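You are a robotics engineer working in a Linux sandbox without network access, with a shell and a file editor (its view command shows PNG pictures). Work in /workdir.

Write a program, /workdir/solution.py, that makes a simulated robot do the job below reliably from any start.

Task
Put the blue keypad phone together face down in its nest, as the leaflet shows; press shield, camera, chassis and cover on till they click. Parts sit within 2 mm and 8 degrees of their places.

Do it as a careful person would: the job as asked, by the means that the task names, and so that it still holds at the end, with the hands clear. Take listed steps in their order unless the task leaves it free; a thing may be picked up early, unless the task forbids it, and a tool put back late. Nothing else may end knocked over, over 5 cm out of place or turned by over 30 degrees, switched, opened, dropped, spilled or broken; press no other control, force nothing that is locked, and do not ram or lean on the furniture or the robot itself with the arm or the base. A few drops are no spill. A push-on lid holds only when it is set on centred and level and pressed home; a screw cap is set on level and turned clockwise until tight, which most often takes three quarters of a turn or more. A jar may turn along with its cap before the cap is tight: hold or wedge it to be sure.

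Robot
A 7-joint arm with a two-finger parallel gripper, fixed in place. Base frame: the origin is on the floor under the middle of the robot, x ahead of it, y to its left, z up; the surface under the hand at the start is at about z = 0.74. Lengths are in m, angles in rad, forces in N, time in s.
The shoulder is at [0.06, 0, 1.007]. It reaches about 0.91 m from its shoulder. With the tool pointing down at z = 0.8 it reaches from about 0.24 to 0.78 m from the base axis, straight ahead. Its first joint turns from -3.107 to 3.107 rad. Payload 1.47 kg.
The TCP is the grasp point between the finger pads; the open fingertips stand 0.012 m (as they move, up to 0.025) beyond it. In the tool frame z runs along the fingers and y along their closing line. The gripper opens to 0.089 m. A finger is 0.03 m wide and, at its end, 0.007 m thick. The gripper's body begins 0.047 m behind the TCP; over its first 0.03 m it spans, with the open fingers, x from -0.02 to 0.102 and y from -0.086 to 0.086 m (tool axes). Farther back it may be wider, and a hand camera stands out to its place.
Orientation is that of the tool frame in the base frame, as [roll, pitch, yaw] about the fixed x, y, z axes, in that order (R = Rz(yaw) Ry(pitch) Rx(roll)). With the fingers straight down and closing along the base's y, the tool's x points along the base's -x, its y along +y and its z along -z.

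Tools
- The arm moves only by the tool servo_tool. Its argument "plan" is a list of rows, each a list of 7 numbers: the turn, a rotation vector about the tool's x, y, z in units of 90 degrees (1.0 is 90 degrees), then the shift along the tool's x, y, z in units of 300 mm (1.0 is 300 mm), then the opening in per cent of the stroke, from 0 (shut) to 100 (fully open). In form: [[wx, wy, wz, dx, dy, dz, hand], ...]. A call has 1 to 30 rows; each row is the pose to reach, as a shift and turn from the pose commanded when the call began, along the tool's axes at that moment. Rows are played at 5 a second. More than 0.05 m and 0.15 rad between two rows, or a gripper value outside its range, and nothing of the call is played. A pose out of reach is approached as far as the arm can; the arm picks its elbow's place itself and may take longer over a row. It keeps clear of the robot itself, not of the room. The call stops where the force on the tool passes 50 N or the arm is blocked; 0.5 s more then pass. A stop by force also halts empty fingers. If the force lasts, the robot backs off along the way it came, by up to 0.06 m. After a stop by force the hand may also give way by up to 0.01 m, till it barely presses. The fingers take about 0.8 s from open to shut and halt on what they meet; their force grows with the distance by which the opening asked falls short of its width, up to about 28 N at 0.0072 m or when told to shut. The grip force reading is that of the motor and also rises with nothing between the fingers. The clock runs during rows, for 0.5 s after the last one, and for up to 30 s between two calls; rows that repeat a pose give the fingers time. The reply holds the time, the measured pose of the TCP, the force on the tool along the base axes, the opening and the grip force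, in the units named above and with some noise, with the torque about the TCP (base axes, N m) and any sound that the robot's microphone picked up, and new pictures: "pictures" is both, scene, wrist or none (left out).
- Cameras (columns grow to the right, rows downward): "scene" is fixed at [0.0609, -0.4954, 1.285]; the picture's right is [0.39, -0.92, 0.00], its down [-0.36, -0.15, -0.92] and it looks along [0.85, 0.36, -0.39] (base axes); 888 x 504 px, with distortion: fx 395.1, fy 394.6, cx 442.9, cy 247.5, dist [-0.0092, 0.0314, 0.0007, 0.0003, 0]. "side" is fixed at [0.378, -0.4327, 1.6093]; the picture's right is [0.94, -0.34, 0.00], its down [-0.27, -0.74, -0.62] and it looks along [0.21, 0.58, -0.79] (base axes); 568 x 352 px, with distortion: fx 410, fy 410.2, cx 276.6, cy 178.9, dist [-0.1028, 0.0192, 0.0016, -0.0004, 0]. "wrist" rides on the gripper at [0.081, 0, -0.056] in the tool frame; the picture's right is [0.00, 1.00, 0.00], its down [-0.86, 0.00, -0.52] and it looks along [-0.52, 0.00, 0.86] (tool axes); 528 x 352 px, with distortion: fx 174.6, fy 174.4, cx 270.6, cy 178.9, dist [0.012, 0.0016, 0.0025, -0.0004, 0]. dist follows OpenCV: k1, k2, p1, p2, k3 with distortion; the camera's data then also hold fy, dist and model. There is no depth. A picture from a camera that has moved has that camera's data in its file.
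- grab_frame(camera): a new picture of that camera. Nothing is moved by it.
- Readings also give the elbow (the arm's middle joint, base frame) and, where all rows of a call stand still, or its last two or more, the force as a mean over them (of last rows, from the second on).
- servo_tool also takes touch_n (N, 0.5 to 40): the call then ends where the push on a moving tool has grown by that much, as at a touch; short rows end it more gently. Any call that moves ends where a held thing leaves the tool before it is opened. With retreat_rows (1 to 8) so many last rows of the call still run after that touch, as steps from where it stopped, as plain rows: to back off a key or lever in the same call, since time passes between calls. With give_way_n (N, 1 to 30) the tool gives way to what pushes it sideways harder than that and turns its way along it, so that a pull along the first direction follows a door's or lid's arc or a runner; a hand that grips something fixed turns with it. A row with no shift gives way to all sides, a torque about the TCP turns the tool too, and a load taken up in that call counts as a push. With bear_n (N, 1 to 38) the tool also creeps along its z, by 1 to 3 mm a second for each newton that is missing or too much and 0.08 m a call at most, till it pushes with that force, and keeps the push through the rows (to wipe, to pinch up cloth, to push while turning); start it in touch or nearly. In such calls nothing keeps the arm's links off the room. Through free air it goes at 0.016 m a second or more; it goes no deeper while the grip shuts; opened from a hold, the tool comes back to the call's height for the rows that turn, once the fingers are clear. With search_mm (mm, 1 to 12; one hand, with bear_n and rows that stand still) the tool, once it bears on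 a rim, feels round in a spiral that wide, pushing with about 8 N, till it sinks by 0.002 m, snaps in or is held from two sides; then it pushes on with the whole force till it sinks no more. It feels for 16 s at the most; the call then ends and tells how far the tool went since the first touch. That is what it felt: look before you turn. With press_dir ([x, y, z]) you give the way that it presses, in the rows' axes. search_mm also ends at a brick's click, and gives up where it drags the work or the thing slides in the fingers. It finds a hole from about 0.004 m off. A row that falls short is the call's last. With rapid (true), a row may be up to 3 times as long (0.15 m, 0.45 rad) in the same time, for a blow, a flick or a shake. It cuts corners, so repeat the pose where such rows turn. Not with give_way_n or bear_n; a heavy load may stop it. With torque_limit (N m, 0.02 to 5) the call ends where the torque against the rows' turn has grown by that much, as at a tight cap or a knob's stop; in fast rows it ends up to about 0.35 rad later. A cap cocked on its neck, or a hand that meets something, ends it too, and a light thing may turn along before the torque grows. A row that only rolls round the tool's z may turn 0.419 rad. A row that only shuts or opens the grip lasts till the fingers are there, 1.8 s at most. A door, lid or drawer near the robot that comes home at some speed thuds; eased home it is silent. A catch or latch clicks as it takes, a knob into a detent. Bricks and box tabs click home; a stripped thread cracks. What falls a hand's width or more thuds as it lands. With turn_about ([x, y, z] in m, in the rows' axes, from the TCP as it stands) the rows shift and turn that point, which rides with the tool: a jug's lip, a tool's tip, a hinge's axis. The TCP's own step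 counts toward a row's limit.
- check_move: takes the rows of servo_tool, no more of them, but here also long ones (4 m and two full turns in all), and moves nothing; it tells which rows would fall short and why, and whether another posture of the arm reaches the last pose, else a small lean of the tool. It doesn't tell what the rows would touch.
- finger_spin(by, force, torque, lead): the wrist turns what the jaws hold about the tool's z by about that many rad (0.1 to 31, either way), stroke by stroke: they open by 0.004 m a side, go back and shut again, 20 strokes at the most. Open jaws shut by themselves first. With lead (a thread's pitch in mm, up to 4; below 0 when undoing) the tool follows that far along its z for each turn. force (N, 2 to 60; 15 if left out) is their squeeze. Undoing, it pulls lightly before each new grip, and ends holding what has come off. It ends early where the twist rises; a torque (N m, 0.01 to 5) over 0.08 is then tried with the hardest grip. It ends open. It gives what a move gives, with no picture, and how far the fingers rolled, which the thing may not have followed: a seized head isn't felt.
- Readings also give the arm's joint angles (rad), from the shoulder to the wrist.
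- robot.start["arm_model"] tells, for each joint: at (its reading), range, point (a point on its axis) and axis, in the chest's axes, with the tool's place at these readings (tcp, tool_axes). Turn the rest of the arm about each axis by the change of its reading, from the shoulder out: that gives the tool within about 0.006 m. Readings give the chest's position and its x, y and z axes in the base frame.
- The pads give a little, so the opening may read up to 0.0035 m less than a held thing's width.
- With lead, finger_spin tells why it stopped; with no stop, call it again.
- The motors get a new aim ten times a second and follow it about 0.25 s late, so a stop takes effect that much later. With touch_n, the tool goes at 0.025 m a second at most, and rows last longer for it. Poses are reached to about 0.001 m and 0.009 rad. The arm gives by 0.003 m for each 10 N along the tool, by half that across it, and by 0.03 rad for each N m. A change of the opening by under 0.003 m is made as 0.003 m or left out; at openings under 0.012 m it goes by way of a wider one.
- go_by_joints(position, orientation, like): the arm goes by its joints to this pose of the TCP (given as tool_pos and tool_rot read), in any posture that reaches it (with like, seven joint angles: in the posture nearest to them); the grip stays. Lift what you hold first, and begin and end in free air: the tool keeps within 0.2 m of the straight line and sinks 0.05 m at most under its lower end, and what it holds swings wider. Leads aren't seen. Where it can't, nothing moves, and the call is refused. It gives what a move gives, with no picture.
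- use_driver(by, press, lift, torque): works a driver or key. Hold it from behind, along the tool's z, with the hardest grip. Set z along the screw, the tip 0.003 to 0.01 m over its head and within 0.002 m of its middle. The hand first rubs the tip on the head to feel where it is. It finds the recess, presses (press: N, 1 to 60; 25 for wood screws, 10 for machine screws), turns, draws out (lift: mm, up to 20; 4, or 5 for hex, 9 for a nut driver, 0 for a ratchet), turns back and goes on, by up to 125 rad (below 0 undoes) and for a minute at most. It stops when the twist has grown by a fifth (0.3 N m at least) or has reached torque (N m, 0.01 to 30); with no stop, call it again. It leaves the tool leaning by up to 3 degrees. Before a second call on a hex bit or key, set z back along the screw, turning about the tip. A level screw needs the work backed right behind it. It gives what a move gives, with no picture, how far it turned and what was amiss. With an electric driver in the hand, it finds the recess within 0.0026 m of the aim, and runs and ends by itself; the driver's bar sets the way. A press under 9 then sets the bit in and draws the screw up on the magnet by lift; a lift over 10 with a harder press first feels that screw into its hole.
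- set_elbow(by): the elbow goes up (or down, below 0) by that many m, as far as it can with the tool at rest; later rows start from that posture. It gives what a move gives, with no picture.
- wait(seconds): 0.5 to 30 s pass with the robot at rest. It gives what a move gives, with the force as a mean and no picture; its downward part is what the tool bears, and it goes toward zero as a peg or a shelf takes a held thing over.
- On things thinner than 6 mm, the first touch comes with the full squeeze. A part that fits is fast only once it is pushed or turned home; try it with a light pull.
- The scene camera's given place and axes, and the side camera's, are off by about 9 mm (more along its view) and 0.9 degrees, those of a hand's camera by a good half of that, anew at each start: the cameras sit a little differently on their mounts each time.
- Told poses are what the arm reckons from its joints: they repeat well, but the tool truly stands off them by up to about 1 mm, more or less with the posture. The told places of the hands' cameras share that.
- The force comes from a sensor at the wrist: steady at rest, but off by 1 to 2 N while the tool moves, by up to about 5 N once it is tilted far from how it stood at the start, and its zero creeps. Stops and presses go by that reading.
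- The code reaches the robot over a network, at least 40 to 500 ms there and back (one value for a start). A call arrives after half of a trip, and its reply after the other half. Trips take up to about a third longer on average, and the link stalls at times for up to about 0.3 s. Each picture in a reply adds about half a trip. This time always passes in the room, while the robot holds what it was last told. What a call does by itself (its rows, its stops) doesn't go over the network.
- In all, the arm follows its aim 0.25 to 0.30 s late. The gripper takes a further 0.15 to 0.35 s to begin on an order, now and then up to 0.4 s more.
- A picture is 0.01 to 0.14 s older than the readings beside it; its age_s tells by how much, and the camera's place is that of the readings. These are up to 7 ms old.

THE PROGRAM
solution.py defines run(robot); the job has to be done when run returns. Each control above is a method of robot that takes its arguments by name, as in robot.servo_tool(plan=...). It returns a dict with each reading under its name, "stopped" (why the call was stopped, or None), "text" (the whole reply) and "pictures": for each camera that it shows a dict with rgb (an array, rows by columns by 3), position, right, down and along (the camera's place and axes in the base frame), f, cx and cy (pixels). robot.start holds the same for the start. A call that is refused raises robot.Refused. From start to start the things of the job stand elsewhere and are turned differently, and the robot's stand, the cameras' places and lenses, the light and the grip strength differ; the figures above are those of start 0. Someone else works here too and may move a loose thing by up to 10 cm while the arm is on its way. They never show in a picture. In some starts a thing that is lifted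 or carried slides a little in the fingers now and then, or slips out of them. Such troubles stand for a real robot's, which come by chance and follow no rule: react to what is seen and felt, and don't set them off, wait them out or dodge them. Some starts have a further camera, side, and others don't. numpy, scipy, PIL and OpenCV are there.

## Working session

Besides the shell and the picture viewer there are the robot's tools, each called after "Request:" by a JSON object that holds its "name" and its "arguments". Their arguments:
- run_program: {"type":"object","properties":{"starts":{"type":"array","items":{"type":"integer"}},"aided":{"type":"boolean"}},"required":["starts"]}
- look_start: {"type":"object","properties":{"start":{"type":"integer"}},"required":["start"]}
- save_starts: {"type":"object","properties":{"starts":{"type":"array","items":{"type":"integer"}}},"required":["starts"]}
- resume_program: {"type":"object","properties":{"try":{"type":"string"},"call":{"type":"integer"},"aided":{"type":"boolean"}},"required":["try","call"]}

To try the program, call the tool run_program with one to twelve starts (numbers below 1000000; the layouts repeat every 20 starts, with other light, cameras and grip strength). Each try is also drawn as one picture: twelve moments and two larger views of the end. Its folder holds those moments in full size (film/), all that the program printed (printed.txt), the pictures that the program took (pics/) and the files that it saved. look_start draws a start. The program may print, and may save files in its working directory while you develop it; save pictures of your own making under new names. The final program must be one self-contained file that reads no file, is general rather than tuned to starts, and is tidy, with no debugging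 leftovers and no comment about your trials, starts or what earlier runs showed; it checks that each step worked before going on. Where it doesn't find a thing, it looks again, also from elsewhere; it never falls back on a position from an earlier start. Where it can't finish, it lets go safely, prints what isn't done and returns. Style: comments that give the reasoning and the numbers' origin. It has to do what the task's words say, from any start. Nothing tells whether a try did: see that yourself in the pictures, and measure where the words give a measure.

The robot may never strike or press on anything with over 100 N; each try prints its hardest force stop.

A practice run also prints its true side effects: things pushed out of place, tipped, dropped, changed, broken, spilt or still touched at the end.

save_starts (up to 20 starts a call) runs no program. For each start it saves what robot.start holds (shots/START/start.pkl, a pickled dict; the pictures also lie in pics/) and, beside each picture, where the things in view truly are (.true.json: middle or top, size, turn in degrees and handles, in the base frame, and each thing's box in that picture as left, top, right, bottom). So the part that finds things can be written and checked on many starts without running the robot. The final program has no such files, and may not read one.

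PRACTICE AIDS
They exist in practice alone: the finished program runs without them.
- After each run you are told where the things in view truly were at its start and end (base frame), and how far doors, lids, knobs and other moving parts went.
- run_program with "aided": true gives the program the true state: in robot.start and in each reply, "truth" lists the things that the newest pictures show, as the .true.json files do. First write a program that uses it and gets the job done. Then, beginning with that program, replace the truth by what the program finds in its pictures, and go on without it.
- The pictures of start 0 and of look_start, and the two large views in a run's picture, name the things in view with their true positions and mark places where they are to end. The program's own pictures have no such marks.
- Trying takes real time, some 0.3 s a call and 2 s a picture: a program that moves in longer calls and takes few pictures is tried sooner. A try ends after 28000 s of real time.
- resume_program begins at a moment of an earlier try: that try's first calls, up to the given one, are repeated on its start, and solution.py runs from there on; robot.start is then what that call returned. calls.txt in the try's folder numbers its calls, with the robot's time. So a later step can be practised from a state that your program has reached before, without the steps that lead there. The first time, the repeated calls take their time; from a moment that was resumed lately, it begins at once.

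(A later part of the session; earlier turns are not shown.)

```bash
cd /workdir && sed -n '/INSTALL chassis/,$p' runs/016_start7/log.txt | cut -c1-170 | head -60; echo ...;  sed -n '/INSTALL battery/,$p' runs/016_start7/log.txt | cut -c1-220; grep 'likeliest batt' runs/016_*/log.txt | cut -c1-190
```

```text
#443 #### INSTALL chassis t=762 cpu=47 ['joint angles: [0.675, 0.637, 0.113, 1.663, -0.084, 0.848, 1.613]'] [-0.  0.  0. -0.  0. -0.]
#443 grip chassis 0 0 0.00
#445   whole 0.69 1.00 [0.08 0.18 0.24]
#445   carrier 0.54 1.00 [0.04 0.21 0.26] in nest [-0.45 -0.38  1.67]
#445 grip chassis 0 0 0.00
#447 == chassis 0.72 1.00 [341.38 604.03 752.89 -37.72°] TRUE [342, 604] yaw -38.0 tilt 0 z [753, 761]
#447 grip chassis 0 0 0.00
#449   located 0.80 0.81 [ 0.04  0.03 -0.85 -0.   -0.    0.04] TRUE [342, 604] yaw -38.0 tilt 0 z [753, 761]
#453   gripped 54.10 18.30 [-0.2 -0.2  0.2] [ 0.02 -0.01 -0.71 -0.08]
#454   in grip 0.74 [ 0.25 -0.23  0.   -0.    0.   -0.42] TRUE [342, 604] yaw -38.0 tilt 0 z [753, 761] [341.52 603.92 752.89 -37.88°]
#457   carried 0.76 [-0.06  0.04  0.   -0.    0.    0.06] 54.10 18.30 TRUE [496, 419] yaw -44.0 tilt 0 z [785, 794] [494.58 420.42 785.52 -43.33°]
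#473   hover True [-0.02  0.24  4.39  0.1 ] [ 0.  -0.3 -0.1]
#474   before release TRUE [524, 450] yaw -44.0 tilt 0 z [762, 771] [523.31 450.73 762.32 -43.10°]
#475   touch [0.38 0.04 1.89 0.1 ] [ 0.3 -0.6  0.4]
#480   RESULT 0.60 [ 0.19  0.32 -1.71] 1.99 TRUE [524, 450] yaw -45.0 tilt 0 z [758, 767]
#486   PAT 1.08 0.00 [-0.5 -0.6  2.6]
#486   !! rub [-1.32 -0.39  0.  ] 1.71
#490   RESULT 0.56 [ 0.2  -0.36 -1.87] 2.17 TRUE [524, 450] yaw -45.0 tilt 0 z [758, 767]
#495   PAT 1.11 0.00 [ 0.1 -0.5  2.4]
#495   !! rub [0.34 1.37 0.  ] 1.87
#499   RESULT 0.58 [-0.07  0.41 -1.86] 2.03 TRUE [524, 450] yaw -45.0 tilt 0 z [758, 767]
#504   PAT 1.04 0.00 [-0.2 -0.3  2.1]
#504   !! rub [-0.78 -1.18  0.  ] 1.85
#508   RESULT 0.58 [ 0.55 -0.22 -1.75] 2.39 TRUE [524, 449] yaw -45.0 tilt 0 z [758, 767]
#513   PAT 0.94 0.00 [-0.2 -0.7  2.2]
#513   !! rub [-0.66  1.45  0.  ] 1.75
#515   !! Hitch the chassis does not go home TRUE [524, 450] yaw -45.0 tilt 0 z [758, 767]
#517 grip chassis 0 0 0.00
#517 grip chassis 0 0 0.00
#519 == chassis 0.68 1.00 [523.11 450.54 757.50 -44.81°] TRUE [524, 450] yaw -45.0 tilt 0 z [758, 767]
#521   RESULT 0.53 [-0.11  0.3  -1.88] 2.09 TRUE [524, 450] yaw -45.0 tilt 0 z [758, 767]
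#527   PAT 1.16 0.00 [ 0.1 -0.8  2. ]
#527   !! rub [-0.51 -1.21  0.  ] 1.88
#531   RESULT 0.55 [ 0.58 -0.2  -1.74] 2.41 TRUE [524, 449] yaw -45.0 tilt 0 z [758, 767]
#537   PAT 1.04 0.00 [ 0.  -0.3  2.3]
#537   !! rub [-0.74  1.43  0.  ] 1.74
#541   RESULT 0.58 [-0.08  0.68 -1.85] 2.03 TRUE [524, 450] yaw -45.0 tilt 0 z [758, 767]
#546   PAT 1.04 0.00 [-0.2 -0.4  2.2]
#546   !! rub [-1.   -1.36  0.  ] 1.85
#550   RESULT 0.55 [ 0.67 -0.01 -1.76] 2.53 TRUE [524, 449] yaw -45.0 tilt 0 z [758, 767]
#555   PAT 1.05 0.00 [-0.2 -0.6  2.2]
#555   !! rub [-1.21  1.15  0.  ] 1.76
#557   !! Hitch the chassis does not go home TRUE [524, 450] yaw -45.0 tilt 0 z [758, 767]
#559 grip chassis 0 0 0.00
#559 grip chassis 0 0 0.00
#561 == chassis 0.65 1.00 [523.01 450.23 757.50 -44.86°] TRUE [524, 450] yaw -45.0 tilt 0 z [758, 767]
#563   RESULT 0.55 [-0.13 -0.07 -1.94] 2.17 TRUE [524, 450] yaw -45.0 tilt 0 z [758, 767]
#568   PAT 1.03 0.00 [-0.4 -0.5  2.2]
#568   !! rub [ 0.59 -0.16  0.  ] 1.94
#572   RESULT 0.54 [ 0.19 -0.08 -1.83] 2.12 TRUE [524, 450] yaw -45.0 tilt 0 z [758, 767]
#577   PAT 0.97 0.00 [-0.5 -0.9  2.6]
#577   !! rub [-0.35  0.83  0.  ] 1.83
#581   RESULT 0.54 [ 0.06 -0.02 -1.88] 2.04 TRUE [524, 450] yaw -45.0 tilt 0 z [758, 767]
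#586   PAT 0.99 0.00 [ 0.9 -1.3  2.3]
#586   !! rub [-0.13  0.22  0.  ] 1.88
#590   RESULT 0.57 [ 0.16  0.6  -1.83] 2.09 TRUE [524, 450] yaw -45.0 tilt 0 z [758, 767]
#595   PAT 1.05 0.00 [-0.5 -0.4  2.2]
#595   !! rub [-1.38 -0.85  0.  ] 1.83
#597   !! Hitch the chassis does not go home TRUE [524, 450] yaw -45.0 tilt 0 z [758, 767]
#599 grip chassis 0 0 0.00
...
#807 #### INSTALL battery t=1568 cpu=163 ['joint angles: [0.833, 0.817, -0.084, 1.381, 0.072, 0.946, 1.52]'] [-0.  0.  0. -0.  0. -0.]
#807 grip battery 0.25 0 0.00
#809   whole 0.59 1.00 [ 0.   -0.24  0.04]
#809   carrier 0.58 1.00 [ 0.01 -0.05  0.01] in nest [-0.41 -0.19 -0.02]
#809 grip battery 0.25 0 0.00
#811 == battery 0.36 1.00 [730.76 334.93 752.90 -56.11°] TRUE [487, 660] yaw -38.0 tilt 0 z [753, 758]
#813   likeliest battery [(0.56, 149.0, 81.0, -11.0), (0.49, 303.0, 77.0, -11.0), (0.47, 35.0, 69.0, -11.0)] TRUE [487, 660] yaw -38.0 tilt 0 z [753, 758]
#813 grip battery 0.15 0 0.00
#815 == battery 0.45 1.00 [688.67 400.86 742.90 -55.96°] TRUE [487, 660] yaw -38.0 tilt 0 z [753, 758]
#815 grip battery 0.35 0 0.00
#817 == battery 0.34 1.00 [794.84 290.64 742.90 -56.50°] TRUE [487, 660] yaw -38.0 tilt 0 z [753, 758]
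#817 grip battery 0 -10 0.00
#819 == battery 0.38 1.00 [594.13 477.27 742.90 -44.59°] TRUE [487, 660] yaw -38.0 tilt 0 z [753, 758]
#831   likeliest battery [(0.5, 155.0, 81.0, -11.0), (0.44, 314.0, 75.0, -11.0), (0.43, 96.0, -63.0, -11.0)] TRUE [487, 660] yaw -38.0 tilt 0 z [753, 758]
#833 == battery 0.48 1.00 [686.79 400.16 742.90 35.26°] TRUE [487, 660] yaw -38.0 tilt 0 z [753, 758]
#835 END menupad*[0,-6,2,0]numberpad*[-1,-34,2,0]earpiece*[0,51,3,0]screen*[1,25,3,0]board*[0,0,6,0]camera*[0,47,8,0]shield*[0,27,7,0]motor*[-15,46,7,0]torch*[15,46,8,0]SIM*[1,-8,6,0]speaker*[0,-47,8,0]chassis*[0,0,7,0]
runs/016_start1/log.txt:#35   likeliest battery [(0.81, -146.0, 62.0, -1.0), (0.4, 44.0, 66.0, -1.0), (0.38, -153.0, -146.0, -1.0)] TRUE [429, 633] yaw -52.0 tilt 0 z [753, 758]
runs/016_start15/log.txt:#35   likeliest battery [(0.81, -165.0, 117.0, -1.0), (0.5, 172.0, -132.0, -1.0), (0.44, 227.0, 35.0, -1.0)] TRUE [489, 649] yaw -42.0 tilt 0 z [753, 758]
runs/016_start16/log.txt:#35   likeliest battery [(0.77, -175.0, 79.0, -1.0), (0.52, 304.0, -9.0, -1.0), (0.41, -44.0, 65.0, -1.0)] TRUE [387, 700] yaw -40.0 tilt 0 z [753, 758]
runs/016_start19/log.txt:#35   likeliest battery [(0.83, -123.0, -34.0, -1.0), (0.56, -123.0, -35.0, -1.0), (0.52, 273.0, 19.0, -1.0)] TRUE [377, 619] yaw -61.0 tilt 0 z [753, 758]
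runs/016_start4/log.txt:#35   likeliest battery [(0.8, -110.0, 35.0, -1.0), (0.47, 181.0, 57.0, -1.0), (0.41, 45.0, 65.0, -1.0)] TRUE [366, 658] yaw -42.0 tilt 0 z [753, 758]
runs/016_start7/log.txt:#35   likeliest battery [(0.46, 222.0, 71.0, -1.0), (0.44, 44.0, 66.0, -1.0), (0.39, -175.0, 123.0, -1.0)] TRUE [487, 660] yaw -38.0 tilt 0 z [753, 758]
runs/016_start7/log.txt:#813   likeliest battery [(0.56, 149.0, 81.0, -11.0), (0.49, 303.0, 77.0, -11.0), (0.47, 35.0, 69.0, -11.0)] TRUE [487, 660] yaw -38.0 tilt 0 z [753, 758]
runs/016_start7/log.txt:#831   likeliest battery [(0.5, 155.0, 81.0, -11.0), (0.44, 314.0, 75.0, -11.0), (0.43, 96.0, -63.0, -11.0)] TRUE [487, 660] yaw -38.0 tilt 0 z [753, 758]
```

```bash
cd /workdir && sed -n '/INSTALL board/,$p' runs/016_start19/log.txt | cut -c1-170 | head -90
```

```text
#186 #### INSTALL board t=356 cpu=26 ['joint angles: [-1.929, -1.354, 2.138, 0.667, 0.991, 1.354, 1.443]'] [-0. -0.  0.  0.  0.  0.]
#186 grip board 0 0 0.00
#188   whole 0.86 1.00 [-0.   -0.24 -0.01]
#188   carrier 0.84 1.00 [ 0.11 -0.15  0.09] in nest [ 0.05 -0.62  0.  ]
#188 grip board 0 0 0.00
#190 == board 0.67 1.00 [178.72 699.61 752.92 -60.48°] TRUE [179, 700] yaw -61.0 tilt 0 z [753, 756]
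#190 grip board 0 0 0.00
#192   located 0.64 0.61 [-0.04 -0.02  0.17  0.   -0.   -0.  ] TRUE [179, 700] yaw -61.0 tilt 0 z [753, 756]
#197   gripped 47.60 18.30 [-0.2  0.   0.2] [0.   0.44 0.22 0.44]
#198   in grip 0.62 [ 0.24 -0.82  0.   -0.   -0.   -0.38] TRUE [179, 700] yaw -60.0 tilt 0 z [753, 756] [178.63 699.77 752.92 -60.04°]
#201   carried 0.69 [-0.01  0.1   0.   -0.   -0.    0.06] 47.60 18.40 TRUE [453, 520] yaw -45.0 tilt 0 z [789, 792] [452.59 519.96 788.92 -45.03°]
#204   hover True [-0.03 -0.14  4.32 -0.07] [-0.4  0.  -0.2]
#205   before release TRUE [489, 555] yaw -45.0 tilt 0 z [762, 766] [488.76 555.32 762.47 -45.04°]
#210   RESULT 0.70 [ 0.98 -0.07 -0.66] 1.64 TRUE [489, 555] yaw -45.0 tilt 3 z [758, 763]
#216   PAT 1.60 0.06 [-0.7  0.1  2. ]
#216   !! rub [-1.3   1.49  0.  ] 0.66
#220   RESULT 0.75 [-0.19  0.43  0.37] 0.58 TRUE [489, 556] yaw -45.0 tilt 0 z [758, 761]
#225   PAT -0.26 0.06 [-0.5  0.1  2.1]
#226 #### INSTALL camera t=433 cpu=30 ['joint angles: [-1.674, -1.234, 2.039, 1.114, 1.049, 1.337, 1.278]'] [-0.  0. -0.  0.  0.  0.]
#226 grip camera 0.25 0 0.00
#228   whole 0.70 1.00 [-0.05 -0.52 -0.2 ]
#228   carrier 0.75 1.00 [-0.16  0.03  0.17] in nest [-0.36 -0.67  0.34]
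#228 grip camera 0.25 0 0.00
#230 == camera 0.78 1.00 [552.47 369.94 752.92 -46.74°] TRUE [552, 370] yaw -45.0 tilt 0 z [753, 758]
#230 grip camera 0.25 0 0.00
#232   located 0.80 0.82 [-0.    0.06 -0.47 -0.   -0.    0.72] TRUE [552, 370] yaw -45.0 tilt 0 z [753, 758]
#235   gripped 9.10 19.70 [-0.5  0.2  0. ] [-0.13 -0.12  0.09  0.01]
#236   in grip 0.76 [ 0.01  0.25 -0.    0.   -0.   -0.01] TRUE [552, 370] yaw -48.0 tilt 0 z [753, 758] [552.38 370.04 752.92 -46.72°]
#239   carried 0.95 [-0.    0.23 -0.    0.    0.    0.  ] 9.10 19.10 TRUE [458, 526] yaw -45.0 tilt 0 z [785, 789] [458.34 526.27 784.43 -44.72°]
#242   hover True [ 0.08 -0.08  2.47 -0.02] [-0.5  0.5 -0.1]
#243   before release TRUE [521, 589] yaw -45.0 tilt 0 z [762, 766] [521.52 589.49 761.64 -44.75°]
#248   whole 0.71 0.91 [ 0.06  0.34 -0.23]
#248   carrier 0.77 0.91 [-0.06 -0.11  0.35] in nest [-0.36 -0.44  0.46]
#248   RESULT 0.63 [-0.16 -0.    4.11] 0.50 TRUE [521, 590] yaw -45.0 tilt 0 z [761, 765]
#253   PAT 1.27 0.00 [-0.3  0.3  1.8]
#254   press 8 -0.90 [-0.8 -0.7  7.1]
#255    TEXT ['heard: snap']
#255   press 13 -1.90 [-0.8 -2.3 12.9]
#255   CLICK True
#256 #### INSTALL shield t=486 cpu=32 ['joint angles: [-1.927, -1.34, 2.204, 0.7, 0.956, 1.201, -0.216]'] [-0. -0.  0.  0.  0. -0.]
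#256 grip shield 0.15 0 0.00
#258   whole 0.69 1.00 [-0.15 -0.24 -0.05]
#258   carrier 0.74 1.00 [-0.01  0.05 -0.01] in nest [-0.52 -0.63  0.4 ]
#258 grip shield 0.15 0 0.00
#260 == shield 0.78 1.00 [675.66 355.79 752.92 -45.21°] TRUE [676, 356] yaw -45.0 tilt 0 z [753, 756]
#260 grip shield 0.15 0 0.00
#262   located 0.77 0.77 [ 0.01 -0.04 -0.15  0.   -0.   -0.19] TRUE [676, 356] yaw -45.0 tilt 0 z [753, 756]
#265   gripped 29.90 18.30 [-0.3  0.2  0. ] [0.14 0.24 0.6  0.08]
#266   in grip -0.05 [-0.02 -2.31 -0.    0.    0.    0.19] TRUE [675, 356] yaw -45.0 tilt 0 z [753, 756] [675.31 356.15 752.92 -45.13°]
#269   carried 0.14 [-0.   -7.38  0.   -0.   -0.   -0.  ] 29.90 18.10 TRUE [439, 506] yaw -44.0 tilt 0 z [785, 789] [438.90 506.50 785.29 -44.70°]
#269   !! slide
#277   hover True [ 0.01 -0.1   2.41  0.02] [-0.4  0.1 -0.1]
#278   before release TRUE [513, 580] yaw -44.0 tilt 0 z [762, 765] [507.69 574.84 761.86 -44.52°]
#283   whole 0.72 1.00 [-0.19  0.5  -0.39]
#283   carrier 0.77 1.00 [0.06 0.   0.02] in nest [-0.65 -0.12  0.04]
#283   RESULT 0.91 [0.18 6.69 0.6 ] 6.84 TRUE [513, 580] yaw -44.0 tilt 7 z [759, 764]
#283   !! Hitch the shield lies beside its seat TRUE [513, 580] yaw -44.0 tilt 7 z [759, 764]
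#285 grip shield 0.15 0 0.00
#285 grip shield 0.15 0 0.00
#287 == shield 0.92 1.00 [512.91 579.97 759.11 -44.62°] TRUE [513, 580] yaw -44.0 tilt 7 z [759, 764]
#287 grip shield 0.15 0 0.00
#289   located 0.82 0.72 [-0.   -0.08  1.61  0.   -0.    0.05] TRUE [513, 580] yaw -44.0 tilt 7 z [759, 764]
#295   gripped 31.70 16.60 [-0.6 -0.9  3.8] [ 0.24 -0.1   0.68  0.09]
#296   in grip 0.57 [ 0.27 -1.29 -0.    0.    0.    0.2 ] TRUE [513, 580] yaw -45.0 tilt 7 z [759, 764] [512.90 579.98 759.11 -44.46°]
#299   !! MOVED board* [0. 0. 6. 0.] -> [  -0.71 -103.94   30.      0.  ]
#299   !! MOVED camera* [-0.71 45.96  8.    0.  ] -> [ -0.71 -57.28  33.     0.  ]
#299   carried 0.53 [-0.    0.28 -0.    0.    0.    0.  ] 31.20 15.40 TRUE [439, 507] yaw -45.0 tilt 7 z [784, 789] [439.12 506.79 784.53 -44.97°]
#301   hover True [ 0.14  0.07  1.77 -0.02] [-0.5  0.1  0.3]
#302   !! MOVED board* [  -0.71 -103.94   30.      0.  ] -> [-0.71 -6.36  7.    0.  ]
#302   !! MOVED camera* [ -0.71 -57.28  33.     0.  ] -> [-0.71 40.31  9.    0.  ]
#302   before release TRUE [508, 575] yaw -45.0 tilt 7 z [761, 766] [508.04 575.47 760.81 -44.96°]
#307   whole 0.47 1.00 [-0.4   0.52  0.14]
#307   carrier 0.46 1.00 [0.19 0.13 0.24] in nest [-0.85  0.53  0.42]
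#307   RESULT 0.81 [ 0.65 -0.91 -0.5 ] 1.04 TRUE [508, 575] yaw -45.0 tilt 6 z [760, 765]
#312   PAT 1.23 0.06 [-0.3  0.3  1.9]
#313   press 8 -0.30 [-0.4 -1.   7. ]
#314   press 13 -0.90 [-1.  -2.  12.9]
#315   press 18 -1.00 [-0.2 -0.6 17.2]
#316   press 23 -1.10 [-1.7 -2.4 22.3]
#317   press 28 -1.00 [-0.4 -1.2 27.4]
#318   press 33 -1.10 [-2.  -3.1 32.7]
#319   press 38 -1.30 [-2.8 -3.6 37.3]
#319   CLICK False
#322   !! MOVED board* [-0.71 -6.36  7.    0.  ] -> [ -0.71 -10.61   7.     1.  ]
#322   !! MOVED camera* [-0.71 40.31  9.    0.  ] -> [ 0.   36.77  8.    1.  ]
#322   whole 0.42 1.00 [ 0.06  0.69 -0.11]
#322   carrier 0.41 1.00 [ 0.07 -0.04  0.13] in nest [-0.71  1.19  0.44]
#322   RESULT 0.84 [ 0.96 -5.44 -0.44] 5.56 TRUE [505, 572] yaw -45.0 tilt 6 z [760, 765]
#330   PAT 1.06 0.06 [-0.6  0.2  1.9]
#330   !! rub [3.7  5.38 0.  ] 0.44
```

```bash
cd /workdir && sed -n '/INSTALL menu/,/INSTALL number/p' runs/016_start1/log.txt | cut -c1-200; echo; sed -n '/INSTALL menu/,/INSTALL screen/p' runs/016_start4/log.txt | cut -c1-200; grep -h INSTALL runs/016_start{1,4,15,16}/log.txt | cut -c1-130
```

```text
#67 #### INSTALL menu pad t=138 cpu=22 ['joint angles: [-1.792, -1.131, 2.232, 1.161, 0.855, 1.218, 1.257]'] [ 0.  0.  0. -0.  0.  0.]
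#67 grip menu pad 0 0 0.00
#69   whole 0.66 0.34 [-0.04 -0.44  0.13]
#69   carrier 0.66 0.34 [ 0.02 -0.02 -0.05] in nest [ 0.14  0.04 -0.04]
#69 grip menu pad 0 0 0.00
#71 == menu pad 0.68 1.00 [554.24 341.44 752.88 -52.54°] TRUE [554, 341] yaw -52.0 tilt 0 z [753, 757]
#71 grip menu pad 0 0 0.00
#73   located 0.68 0.68 [-0.01 -0.01  0.21  0.   -0.   -0.05] TRUE [554, 341] yaw -52.0 tilt 0 z [753, 757]
#78   gripped 42.00 11.00 [ 0.2 -0.5  0.6] [-0.48 -0.31  0.39 -0.04]
#79   in grip 0.52 [ 0.02 -0.41  0.   -0.   -0.   -0.1 ] TRUE [554, 341] yaw -52.0 tilt 0 z [753, 757] [554.13 341.57 752.88 -52.72°]
#82   carried 0.41 [-0.    0.36  0.   -0.    0.    0.02] 42.00 10.50 TRUE [418, 412] yaw -45.0 tilt 0 z [781, 785] [417.70 412.12 780.76 -45.06°]
#84    TEXT ['stops so far: 1, the hardest at 50 N']
#84 STOP stopped in row 4: the force on the tool passed its limit at 50 N (the readings are from after the stop); the commanded pose is now the measured one
#84   hover False [-1.41  1.85  5.66  0.08] [-0.9  0.4  0.4]
#85   before release TRUE [485, 482] yaw -45.0 tilt 3 z [758, 765] [484.87 481.93 759.85 -45.05°]
#86    TEXT ['stops so far: 1, the hardest at 50 N']
#87    TEXT ['stops so far: 1, the hardest at 50 N']
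#88    TEXT ['stops so far: 1, the hardest at 50 N']
#89    TEXT ['stops so far: 1, the hardest at 50 N']
#90   whole 0.72 0.34 [ 0.03 -0.02  0.05]
#90   carrier 0.72 0.34 [-0.02 -0.02 -0.01] in nest [ 0.15 -0.    0.  ]
#90   RESULT 0.91 [-1.22  0.74 -0.74] 1.32 TRUE [485, 482] yaw -45.0 tilt 2 z [754, 760]
#91    TEXT ['stops so far: 1, the hardest at 50 N']
#92    TEXT ['stops so far: 1, the hardest at 50 N']
#93    TEXT ['stops so far: 1, the hardest at 50 N']
#94    TEXT ['stops so far: 1, the hardest at 50 N']
#95    TEXT ['stops so far: 1, the hardest at 50 N']
#96    TEXT ['stops so far: 1, the hardest at 50 N']
#96   PAT 0.81 0.09 [ 0.  -0.2  2.2]
#96   !! rub [ 0.58 -2.36  0.  ] 0.74
#97    TEXT ['stops so far: 1, the hardest at 50 N']
#98    TEXT ['stops so far: 1, the hardest at 50 N']
#99    TEXT ['stops so far: 1, the hardest at 50 N']
#100   whole 0.72 0.34 [ 0.24 -0.4  -0.03]
#100   carrier 0.71 0.34 [-0.03 -0.02  0.01] in nest [ 0.36 -0.42 -0.02]
#100   RESULT 0.91 [-1.07  0.68 -0.74] 1.17 TRUE [485, 482] yaw -45.0 tilt 2 z [754, 760]
#101    TEXT ['stops so far: 1, the hardest at 50 N']
#102    TEXT ['stops so far: 1, the hardest at 50 N']
#103    TEXT ['stops so far: 1, the hardest at 50 N']
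#104    TEXT ['stops so far: 1, the hardest at 50 N']
#105    TEXT ['stops so far: 1, the hardest at 50 N']
#105   PAT 1.10 0.09 [-1.   0.   2.5]
#105   !! rub [ 0.5  -2.21  0.  ] 0.74
#106    TEXT ['stops so far: 1, the hardest at 50 N']
#107    TEXT ['stops so far: 1, the hardest at 50 N']
#108    TEXT ['stops so far: 1, the hardest at 50 N']
#109   whole 0.73 0.33 [ 0.07 -0.02  0.07]
#109   carrier 0.73 0.34 [-0.01  0.   -0.01] in nest [ 0.42 -0.44  0.04]
#109   RESULT 0.91 [-0.76  0.7  -0.63] 0.93 TRUE [485, 482] yaw -45.0 tilt 2 z [754, 759]
#110    TEXT ['stops so far: 1, the hardest at 50 N']
#111    TEXT ['stops so far: 1, the hardest at 50 N']
#112    TEXT ['stops so far: 1, the hardest at 50 N']
#113    TEXT ['stops so far: 1, the hardest at 50 N']
#114    TEXT ['stops so far: 1, the hardest at 50 N']
#114   PAT 0.15 0.09 [-0.8 -0.4  2.4]
#115    TEXT ['stops so far: 1, the hardest at 50 N']
#115 #### INSTALL number pad t=225 cpu=24 ['joint angles: [-1.656, -1.084, 2.135, 1.367, 0.937, 1.194, 1.182]'] [-0.  0. -0.  0. -0. -0.]

#70 #### INSTALL menu pad t=139 cpu=22 ['joint angles: [-1.74, -1.136, 2.335, 1.051, 0.771, 1.23, 1.464]'] [-0.  0.  0.  0.  0.  0.]
#70 grip menu pad 0 0 0.00
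#72   whole 0.64 0.31 [ 0.13 -0.25  0.26]
#72   carrier 0.64 0.31 [ 0.01 -0.01 -0.01] in nest [-0.23  0.06  0.06]
#72 grip menu pad 0 0 0.00
#74 == menu pad 0.67 1.00 [452.33 361.07 752.98 -26.05°] TRUE [452, 361] yaw -26.0 tilt 0 z [753, 757]
#74 grip menu pad 0 0 0.00
#76   located 0.67 0.67 [ 0.02  0.01 -0.18  0.   -0.    0.  ] TRUE [452, 361] yaw -26.0 tilt 0 z [753, 757]
#80   gripped 42.00 10.60 [ 0.  -0.4  0. ] [ 0.03 -0.38 -0.51 -0.15]
#81   in grip 0.02 [ 0.05 -2.2   0.   -0.   -0.   -0.03] TRUE [452, 361] yaw -26.0 tilt 0 z [753, 757] [452.30 361.08 752.98 -26.23°]
#84   carried 0.40 [ 0.02  2.52 -0.   -0.   -0.   -0.04] 42.00 11.10 TRUE [353, 482] yaw -45.0 tilt 1 z [780, 785] [352.42 481.52 780.59 -45.01°]
#84   !! slide
#86   hover True [-0.11 -0.05  7.26  0.  ] [-0.3 -0.2  0. ]
#87   before release TRUE [413, 550] yaw -45.0 tilt 1 z [761, 766] [414.48 552.33 761.06 -44.95°]
#92   whole 0.64 0.30 [ 0.35  0.12 -0.02]
#92   carrier 0.64 0.29 [ 0.    0.   -0.01] in nest [0.13 0.18 0.02]
#92   RESULT 0.85 [ 0.08 -1.14  0.92] 1.48 TRUE [413, 551] yaw -44.0 tilt 7 z [754, 760]
#97   PAT 1.07 0.04 [-0.3  0.   2.2]
#97   !! rub [1.41 1.62 0.  ] -0.92
#101   whole 0.72 0.31 [-0.31 -0.33 -0.08]
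#101   carrier 0.72 0.31 [ 0.01 -0.02 -0.03] in nest [-0.17 -0.17 -0.09]
#101   RESULT 0.89 [ 0.13 -0.71 -0.11] 0.75 TRUE [414, 551] yaw -45.0 tilt 6 z [754, 760]
#106    TEXT ['stops so far: 1, the hardest at 50 N']
#106 STOP stopped in row 5: the force on the tool passed its limit at 50 N (the readings are from after the stop); the commanded pose is now the measured one
#107    TEXT ['stops so far: 1, the hardest at 50 N']
#107   PAT 0.97 0.04 [0.5 0.1 1.5]
#107   !! rub [0.97 1.42 0.  ] 0.11
#108    TEXT ['stops so far: 1, the hardest at 50 N']
#109    TEXT ['stops so far: 1, the hardest at 50 N']
#110    TEXT ['stops so far: 1, the hardest at 50 N']
#111   whole 0.68 0.30 [ 0.1  -0.14  0.09]
#111   carrier 0.69 0.30 [-0. -0. -0.] in nest [-0.07 -0.31  0.  ]
#111   RESULT 0.89 [ 0.17 -1.07 -0.78] 1.36 TRUE [413, 551] yaw -46.0 tilt 6 z [754, 760]
#112    TEXT ['stops so far: 1, the hardest at 50 N']
#113    TEXT ['stops so far: 1, the hardest at 50 N']
#114    TEXT ['stops so far: 1, the hardest at 50 N']
#115    TEXT ['stops so far: 1, the hardest at 50 N']
#116    TEXT ['stops so far: 1, the hardest at 50 N']
#116   PAT 1.28 0.04 [ 0.  -0.6  2.4]
#116   !! rub [1.23 1.69 0.  ] 0.78
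#117    TEXT ['stops so far: 1, the hardest at 50 N']
#118    TEXT ['stops so far: 1, the hardest at 50 N']
#119    TEXT ['stops so far: 1, the hardest at 50 N']
#120   whole 0.70 0.30 [ 0.44 -0.22 -0.04]
#120   carrier 0.69 0.30 [ 0.01 -0.   -0.02] in nest [ 0.38 -0.53 -0.05]
#120   RESULT 0.88 [ 0.26 -0.79 -0.07] 0.82 TRUE [414, 550] yaw -45.0 tilt 6 z [754, 760]
#121    TEXT ['stops so far: 1, the hardest at 50 N']
#122    TEXT ['stops so far: 1, the hardest at 50 N']
#123    TEXT ['stops so far: 1, the hardest at 50 N']
#124    TEXT ['stops so far: 1, the hardest at 50 N']
#125    TEXT ['stops so far: 1, the hardest at 50 N']
#125   PAT -0.03 0.04 [-0.8 -1.3  4.3]
#126    TEXT ['stops so far: 1, the hardest at 50 N']
#126 #### INSTALL number pad t=243 cpu=24 ['joint angles: [-1.583, -1.07, 2.225, 1.29, 0.853, 1.18, 1.375]'] [-0. -0.  0. -0.  0.  0.]
#126 grip number pad 0 0 0.00
#127    TEXT ['stops so far: 1, the hardest at 50 N']
#128   whole 0.59 0.26 [0.19 0.32 0.12]
#128   carrier 0.59 0.26 [-0.04 -0.11 -0.02] in nest [ 0.53 -0.32  0.05]
#128 grip number pad 0 0 0.00
#129    TEXT ['stops so far: 1, the hardest at 50 N']
#130 == number pad 0.93 1.00 [580.73 465.46 753.00 -25.94°] TRUE [581, 466] yaw -26.0 tilt 0 z [753, 757]
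#130 grip number pad 0 0 0.00
#131    TEXT ['stops so far: 1, the hardest at 50 N']
#132   located 0.93 0.93 [-0.02  0.01  0.28  0.    0.   -0.02] TRUE [581, 466] yaw -26.0 tilt 0 z [753, 757]
#133    TEXT ['stops so far: 1, the hardest at 50 N']
#134    TEXT ['stops so far: 1, the hardest at 50 N']
#135    TEXT ['stops so far: 1, the hardest at 50 N']
#136    TEXT ['stops so far: 1, the hardest at 50 N']
#137    TEXT ['stops so far: 1, the hardest at 50 N']
#138    TEXT ['stops so far: 1, the hardest at 50 N']
#138   gripped 42.00 9.20 [ 0.1 -0.6  0.3] [-0.1  -0.42  0.28 -0.26]
#139   in grip 0.92 [ 0.11 -0.33  0.   -0.   -0.   -0.05] TRUE [581, 466] yaw -26.0 tilt 0 z [753, 757] [580.82 465.42 753.00 -26.20°]
#140    TEXT ['stops so far: 1, the hardest at 50 N']
#141    TEXT ['stops so far: 1, the hardest at 50 N']
#142   carried 0.88 [-0.01  0.01  0.   -0.   -0.   -0.03] 42.00 9.20 TRUE [351, 479] yaw -45.0 tilt 0 z [780, 785] [350.64 478.90 780.26 -45.32°]
#143    TEXT ['stops so far: 1, the hardest at 50 N']
#144    TEXT ['stops so far: 1, the hardest at 50 N']
#145    TEXT ['stops so far: 1, the hardest at 50 N']
#146    TEXT ['stops so far: 1, the hardest at 50 N']
#147    TEXT ['stops so far: 1, the hardest at 50 N']
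#148    TEXT ['stops so far: 1, the hardest at 50 N']
#149    TEXT ['stops so far: 1, the hardest at 50 N']
#150    TEXT ['stops so far: 1, the hardest at 50 N']
#151    TEXT ['stops so far: 1, the hardest at 50 N']
#152    TEXT ['stops so far: 1, the hardest at 50 N']
#152   hover True [-0.13 -0.26  5.88 -0.04] [ 0.  -0.8  0.3]
#153   before release TRUE [395, 531] yaw -45.0 tilt 0 z [760, 764] [395.44 531.60 759.98 -45.11°]
#154    TEXT ['stops so far: 1, the hardest at 50 N']
#155    TEXT ['stops so far: 1, the hardest at 50 N']
#156    TEXT ['stops so far: 1, the hardest at 50 N']
#157    TEXT ['stops so far: 1, the hardest at 50 N']
#158   whole 0.83 0.25 [-0.47  1.06  0.63]
#158   carrier 0.84 0.24 [ 0.07  0.21 -0.2 ] in nest [0.14 0.95 0.49]
#158   RESULT 0.91 [-0.17 -1.6  -0.89] 1.93 TRUE [395, 532] yaw -45.0 tilt 0 z [754, 758]
#159    TEXT ['stops so far: 1, the hardest at 50 N']
#160    TEXT ['stops so far: 1, the hardest at 50 N']
#161    TEXT ['stops so far: 1, the hardest at 50 N']
#162    TEXT ['stops so far: 1, the hardest at 50 N']
#163    TEXT ['stops so far: 1, the hardest at 50 N']
#164    TEXT ['stops so far: 1, the hardest at 50 N']
#165    TEXT ['stops so far: 1, the hardest at 50 N']
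#165   PAT 0.19 0.00 [-0.8 -1.   2.6]
#165   !! rub [2.01 1.66 0.  ] 0.89
#166    TEXT ['stops so far: 1, the hardest at 50 N']
#167    TEXT ['stops so far: 1, the hardest at 50 N']
#168    TEXT ['stops so far: 1, the hardest at 50 N']
#169   whole 0.82 0.26 [ 0.04  0.05 -0.27]
#169   carrier 0.81 0.26 [ 0.03  0.03 -0.09] in nest [0.21 1.03 0.13]
#169   RESULT 0.95 [ 0.   -1.66 -0.55] 1.87 TRUE [395, 532] yaw -45.0 tilt 0 z [754, 758]
#170    TEXT ['stops so far: 1, the hardest at 50 N']
#171    TEXT ['stops so far: 1, the hardest at 50 N']
#172    TEXT ['stops so far: 1, the hardest at 50 N']
#173    TEXT ['stops so far: 1, the hardest at 50 N']
#174    TEXT ['stops so far: 1, the hardest at 50 N']
#174   PAT -0.04 0.00 [-0.4 -1.   2.5]
#174   !! rub [1.88 1.89 0.  ] 0.55
#175    TEXT ['stops so far: 1, the hardest at 50 N']
#176    TEXT ['stops so far: 1, the hardest at 50 N']
#177    TEXT ['stops so far: 1, the hardest at 50 N']
#178   whole 0.81 0.26 [ 0.12 -0.11 -0.06]
#178   carrier 0.81 0.26 [0.02 0.   0.01] in nest [0.35 0.92 0.07]
#178   RESULT 0.95 [-0.01 -1.62 -0.41] 1.76 TRUE [395, 532] yaw -45.0 tilt 0 z [754, 758]
#179    TEXT ['stops so far: 1, the hardest at 50 N']
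#180    TEXT ['stops so far: 1, the hardest at 50 N']
#181    TEXT ['stops so far: 1, the hardest at 50 N']
#182    TEXT ['stops so far: 1, the hardest at 50 N']
#183    TEXT ['stops so far: 1, the hardest at 50 N']
#183   PAT 0.19 0.00 [-0.3 -0.6  2.7]
#184    TEXT ['stops so far: 1, the hardest at 50 N']
#184 #### INSTALL earpiece t=344 cpu=27 ['joint angles: [-1.466, -1.031, 2.155, 1.449, 0.901, 1.15, 1.33]'] [ 0. -0.  0.  0. -0. -0.]
#184 grip earpiece 0 -10 0.00
#185    TEXT ['stops so far: 1, the hardest at 50 N']
#186   whole 0.76 1.00 [-0.01 -0.44 -0.25]
#186   carrier 0.77 1.00 [ 0.02 -0.45  0.02] in nest [ 0.36  0.03 -0.15]
#186 grip earpiece 0 -10 0.00
#187    TEXT ['stops so far: 1, the hardest at 50 N']
#188 == earpiece 0.92 1.00 [481.39 428.15 752.98 -26.13°] TRUE [481, 428] yaw -26.0 tilt 0 z [753, 756]
#188 grip earpiece 0 -10 0.00
#189    TEXT ['stops so far: 1, the hardest at 50 N']
#190   located 0.92 0.92 [ 0.03 -0.01 -0.81  0.    0.    0.01] TRUE [481, 428] yaw -26.0 tilt 0 z [753, 756]
#191    TEXT ['stops so far: 1, the hardest at 50 N']
#192    TEXT ['stops so far: 1, the hardest at 50 N']
#193    TEXT ['stops so far: 1, the hardest at 50 N']
#193   gripped 15.90 17.50 [ 0.  -0.3  0.5] [ 0.22 -0.17  0.48  0.01]
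#194   in grip 0.86 [ 0.06 -0.02 -0.    0.    0.    0.04] TRUE [482, 428] yaw -26.0 tilt 0 z [753, 756] [481.46 428.12 752.98 -26.13°]
#195    TEXT ['stops so far: 1, the hardest at 50 N']
#196    TEXT ['stops so far: 1, the hardest at 50 N']
#197   carried 0.54 [ 0.01 -0.71 -0.    0.    0.   -0.  ] 15.90 17.40 TRUE [398, 526] yaw -45.0 tilt 0 z [781, 784] [397.76 525.79 781.74 -44.97°]
#198    TEXT ['stops so far: 1, the hardest at 50 N']
#199    TEXT ['stops so far: 1, the hardest at 50 N']
#200    TEXT ['stops so far: 1, the hardest at 50 N']
#200   hover True [ 0.21 -0.14  2.18 -0.04] [-0.2 -0.4  0.1]
#201   before release TRUE [456, 591] yaw -45.0 tilt 0 z [757, 760] [455.61 591.26 757.44 -45.47°]
#202    TEXT ['stops so far: 1, the hardest at 50 N']
#203    TEXT ['stops so far: 1, the hardest at 50 N']
#204    TEXT ['stops so far: 1, the hardest at 50 N']
#205    TEXT ['stops so far: 1, the hardest at 50 N']
#206   whole 0.78 1.00 [-0.16  0.06  0.13]
#206   carrier 0.75 1.00 [ 0.01 -0.12  0.02] in nest [ 0.21 -0.03 -0.01]
#206   RESULT 0.89 [ 0.07  0.19 -0.2 ] 0.22 TRUE [455, 592] yaw -45.0 tilt 0 z [755, 758]
#207    TEXT ['stops so far: 1, the hardest at 50 N']
#208    TEXT ['stops so far: 1, the hardest at 50 N']
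#209    TEXT ['stops so far: 1, the hardest at 50 N']
#210    TEXT ['stops so far: 1, the hardest at 50 N']
#211    TEXT ['stops so far: 1, the hardest at 50 N']
#211   PAT -0.02 0.04 [ 0.4 -0.3  2.5]
#212    TEXT ['stops so far: 1, the hardest at 50 N']
#212 #### INSTALL screen t=389 cpu=29 ['joint angles: [-1.824, -1.295, 2.194, 0.764, 0.92, 1.381, 1.503]'] [-0. -0. -0. -0.  0.  0.]
#35 #### INSTALL shell t=71 cpu=20 ['joint angles: [-2.087, -0.712, 2.475, 1.709, 0.805, 0.679, -0.81]'] [ 0.61 -0.27 -0.29 -0.32 
#67 #### INSTALL menu pad t=138 cpu=22 ['joint angles: [-1.792, -1.131, 2.232, 1.161, 0.855, 1.218, 1.257]'] [ 0.  0.  0. -0.  0. 
#115 #### INSTALL number pad t=225 cpu=24 ['joint angles: [-1.656, -1.084, 2.135, 1.367, 0.937, 1.194, 1.182]'] [-0.  0. -0.  0. -
#144 #### INSTALL earpiece t=274 cpu=25 ['joint angles: [-1.559, -1.033, 2.094, 1.524, 0.948, 1.154, 1.138]'] [-0.  0.  0.  0. -0.
#174 #### INSTALL screen t=323 cpu=26 ['joint angles: [-1.866, -1.253, 2.138, 0.939, 0.967, 1.339, 1.297]'] [ 0. -0. -0.  0.  0. -
#207 #### INSTALL board t=377 cpu=27 ['joint angles: [-1.74, -1.192, 2.091, 1.162, 1.0, 1.286, 1.215]'] [ 0. -0.  0.  0.  0.  0.]
#243 #### INSTALL camera t=438 cpu=29 ['joint angles: [-1.543, -1.101, 2.018, 1.487, 1.03, 1.218, 1.098]'] [ 0.  0.  0. -0.  0. -0
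#279 #### INSTALL shield t=496 cpu=32 ['joint angles: [-1.894, -1.194, 2.26, 0.969, 0.846, 1.29, -0.288]'] [ 0. -0.  0.  0. -0. -0
#321 #### INSTALL motor t=565 cpu=34 ['joint angles: [-1.73, -1.229, 2.042, 1.15, 1.056, 1.309, 1.223]'] [-0.  0. -0. -0.  0.  0.]
#352 #### INSTALL torch t=617 cpu=36 ['joint angles: [-1.799, -1.295, 2.018, 0.939, 1.079, 1.395, 1.292]'] [-0. -0. -0.  0. -0. -0
#383 #### INSTALL SIM t=674 cpu=38 ['joint angles: [-1.848, -1.3, 1.983, 0.967, 1.11, 1.401, 1.213]'] [ 0. -0.  0. -0. -0.  0.]
#411 #### INSTALL speaker t=723 cpu=41 ['joint angles: [-1.576, -1.201, 1.939, 1.374, 1.126, 1.309, 1.107]'] [-0. -0. -0.  0. -0. 
#440 #### INSTALL chassis t=774 cpu=43 ['joint angles: [-1.443, -1.148, 1.897, 1.578, 1.129, 1.272, 1.047]'] [-0.  0.  0. -0. -0. 
#484 #### INSTALL battery t=846 cpu=46 ['joint angles: [-1.656, -1.154, 2.066, 1.311, 1.011, 1.251, 1.161]'] [ 0.  0.  0. -0.  0. 
#512 #### INSTALL cover t=895 cpu=49 ['joint angles: [-1.607, -1.127, 2.025, 1.372, 1.023, 1.262, 1.133]'] [-0. -0.  0. -0. -0.  0
#35 #### INSTALL shell t=71 cpu=20 ['joint angles: [-1.981, -0.613, 2.576, 1.826, 0.651, 0.562, -0.571]'] [-0.39  0.13 -0.39 -0.06
#70 #### INSTALL menu pad t=139 cpu=22 ['joint angles: [-1.74, -1.136, 2.335, 1.051, 0.771, 1.23, 1.464]'] [-0.  0.  0.  0.  0.  0
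#126 #### INSTALL number pad t=243 cpu=24 ['joint angles: [-1.583, -1.07, 2.225, 1.29, 0.853, 1.18, 1.375]'] [-0. -0.  0. -0.  0. 
#184 #### INSTALL earpiece t=344 cpu=27 ['joint angles: [-1.466, -1.031, 2.155, 1.449, 0.901, 1.15, 1.33]'] [ 0. -0.  0.  0. -0. -
#212 #### INSTALL screen t=389 cpu=29 ['joint angles: [-1.824, -1.295, 2.194, 0.764, 0.92, 1.381, 1.503]'] [-0. -0. -0. -0.  0.  0
#245 #### INSTALL board t=442 cpu=31 ['joint angles: [-1.669, -1.223, 2.124, 1.033, 0.972, 1.318, 1.405]'] [ 0.  0.  0.  0. -0.  0
#276 #### INSTALL camera t=492 cpu=33 ['joint angles: [-1.508, -1.023, 2.201, 1.412, 0.86, 1.145, 1.354]'] [ 0.  0.  0.  0. -0.  0
#312 #### INSTALL shield t=548 cpu=36 ['joint angles: [-1.873, -1.194, 2.45, 0.838, 0.67, 1.279, -0.038]'] [0. 0. 0. 0. 0. 0.]
#347 #### INSTALL motor t=604 cpu=38 ['joint angles: [-1.696, -1.201, 2.196, 1.03, 0.906, 1.288, 1.428]'] [ 0. -0.  0. -0. -0.  0.
#35 #### INSTALL shell t=78 cpu=20 ['joint angles: [-0.14, 0.745, 0.656, 1.677, -0.534, 0.609, -0.061]'] [-0.81  0.12 -0.26 -0.32 
#73 #### INSTALL menu pad t=163 cpu=22 ['joint angles: [0.571, 0.927, 0.311, 1.215, -0.279, 1.04, 1.686]'] [-0.  0.  0. -0.  0. -0
#114 #### INSTALL number pad t=243 cpu=24 ['joint angles: [0.543, 0.805, 0.307, 1.426, -0.269, 0.949, 1.705]'] [ 0.  0. -0. -0. -0
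#150 #### INSTALL earpiece t=309 cpu=25 ['joint angles: [0.525, 0.712, 0.304, 1.585, -0.25, 0.887, 1.7]'] [0. 0. 0. 0. 0. 0.]
#179 #### INSTALL screen t=364 cpu=26 ['joint angles: [0.646, 1.028, 0.234, 1.007, -0.22, 1.121, 1.651]'] [ 0. -0.  0. -0.  0.  0.
#208 #### INSTALL board t=417 cpu=27 ['joint angles: [0.637, 0.911, 0.209, 1.215, -0.192, 1.035, 1.651]'] [ 0.  0.  0.  0. -0. -0.
#251 #### INSTALL camera t=497 cpu=30 ['joint angles: [0.592, 0.719, 0.225, 1.552, -0.195, 0.894, 1.663]'] [ 0.  0. -0.  0.  0.  0
#288 #### INSTALL shield t=564 cpu=32 ['joint angles: [0.536, 1.054, 0.449, 1.011, -0.422, 1.157, 0.166]'] [ 0. -0.  0. -0. -0. -0
#321 #### INSTALL motor t=628 cpu=35 ['joint angles: [0.675, 0.913, 0.15, 1.213, -0.14, 1.026, 1.632]'] [ 0.  0.  0.  0.  0. -0.]
#352 #### INSTALL torch t=685 cpu=37 ['joint angles: [0.733, 0.998, 0.138, 1.031, -0.134, 1.119, 1.649]'] [ 0. -0.  0.  0.  0.  0.
#385 #### INSTALL SIM t=752 cpu=39 ['joint angles: [0.668, 1.009, 0.12, 1.011, -0.11, 1.129, 1.569]'] [ 0. -0.  0. -0. -0.  0.]
#420 #### INSTALL speaker t=820 cpu=41 ['joint angles: [0.689, 0.764, 0.108, 1.45, -0.094, 0.932, 1.625]'] [0. 0. 0. 0. 0. 0.]
#455 #### INSTALL chassis t=885 cpu=43 ['joint angles: [0.695, 0.641, 0.089, 1.655, -0.07, 0.853, 1.614]'] [-0.  0.  0. -0.  0. -0
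#489 #### INSTALL battery t=949 cpu=47 ['joint angles: [0.721, 0.806, 0.066, 1.396, -0.056, 0.932, 1.588]'] [ 0.  0.  0.  0. -0.  
#522 #### INSTALL cover t=1014 cpu=50 ['joint angles: [0.738, 0.752, 0.042, 1.449, -0.035, 0.939, 1.593]'] [ 0.  0.  0. -0. -0. -0
#35 #### INSTALL shell t=83 cpu=20 ['joint angles: [-2.021, -0.646, 2.527, 1.782, 0.717, 0.613, -0.681]'] [ 0.82 -0.73 -1.03 -0.2 
#70 #### INSTALL menu pad t=167 cpu=22 ['joint angles: [-1.78, -1.124, 2.306, 1.098, 0.792, 1.227, 1.361]'] [-0.  0.  0. -0. -0.  
#112 #### INSTALL number pad t=254 cpu=23 ['joint angles: [-1.644, -1.051, 2.227, 1.321, 0.843, 1.171, 1.299]'] [ 0.  0.  0. -0.  
#144 #### INSTALL earpiece t=318 cpu=25 ['joint angles: [-1.538, -0.991, 2.182, 1.492, 0.864, 1.115, 1.269]'] [ 0. -0.  0. -0.  0.
#176 #### INSTALL screen t=381 cpu=26 ['joint angles: [-1.859, -1.246, 2.232, 0.864, 0.876, 1.332, 1.396]'] [ 0.  0.  0. -0.  0.  
#208 #### INSTALL board t=445 cpu=27 ['joint angles: [-1.726, -1.175, 2.175, 1.098, 0.915, 1.274, 1.318]'] [-0.  0. -0.  0. -0. -0
#239 #### INSTALL camera t=509 cpu=29 ['joint angles: [-1.527, -1.051, 2.112, 1.449, 0.941, 1.18, 1.227]'] [-0. -0.  0.  0. -0. -0
#273 #### INSTALL shield t=576 cpu=32 ['joint angles: [-1.881, -1.187, 2.365, 0.909, 0.747, 1.274, -0.15]'] [-0. -0.  0. -0. -0. -
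#306 #### INSTALL motor t=645 cpu=35 ['joint angles: [-1.719, -1.208, 2.126, 1.084, 0.972, 1.299, 1.307]'] [-0.  0.  0.  0.  0. -0
```

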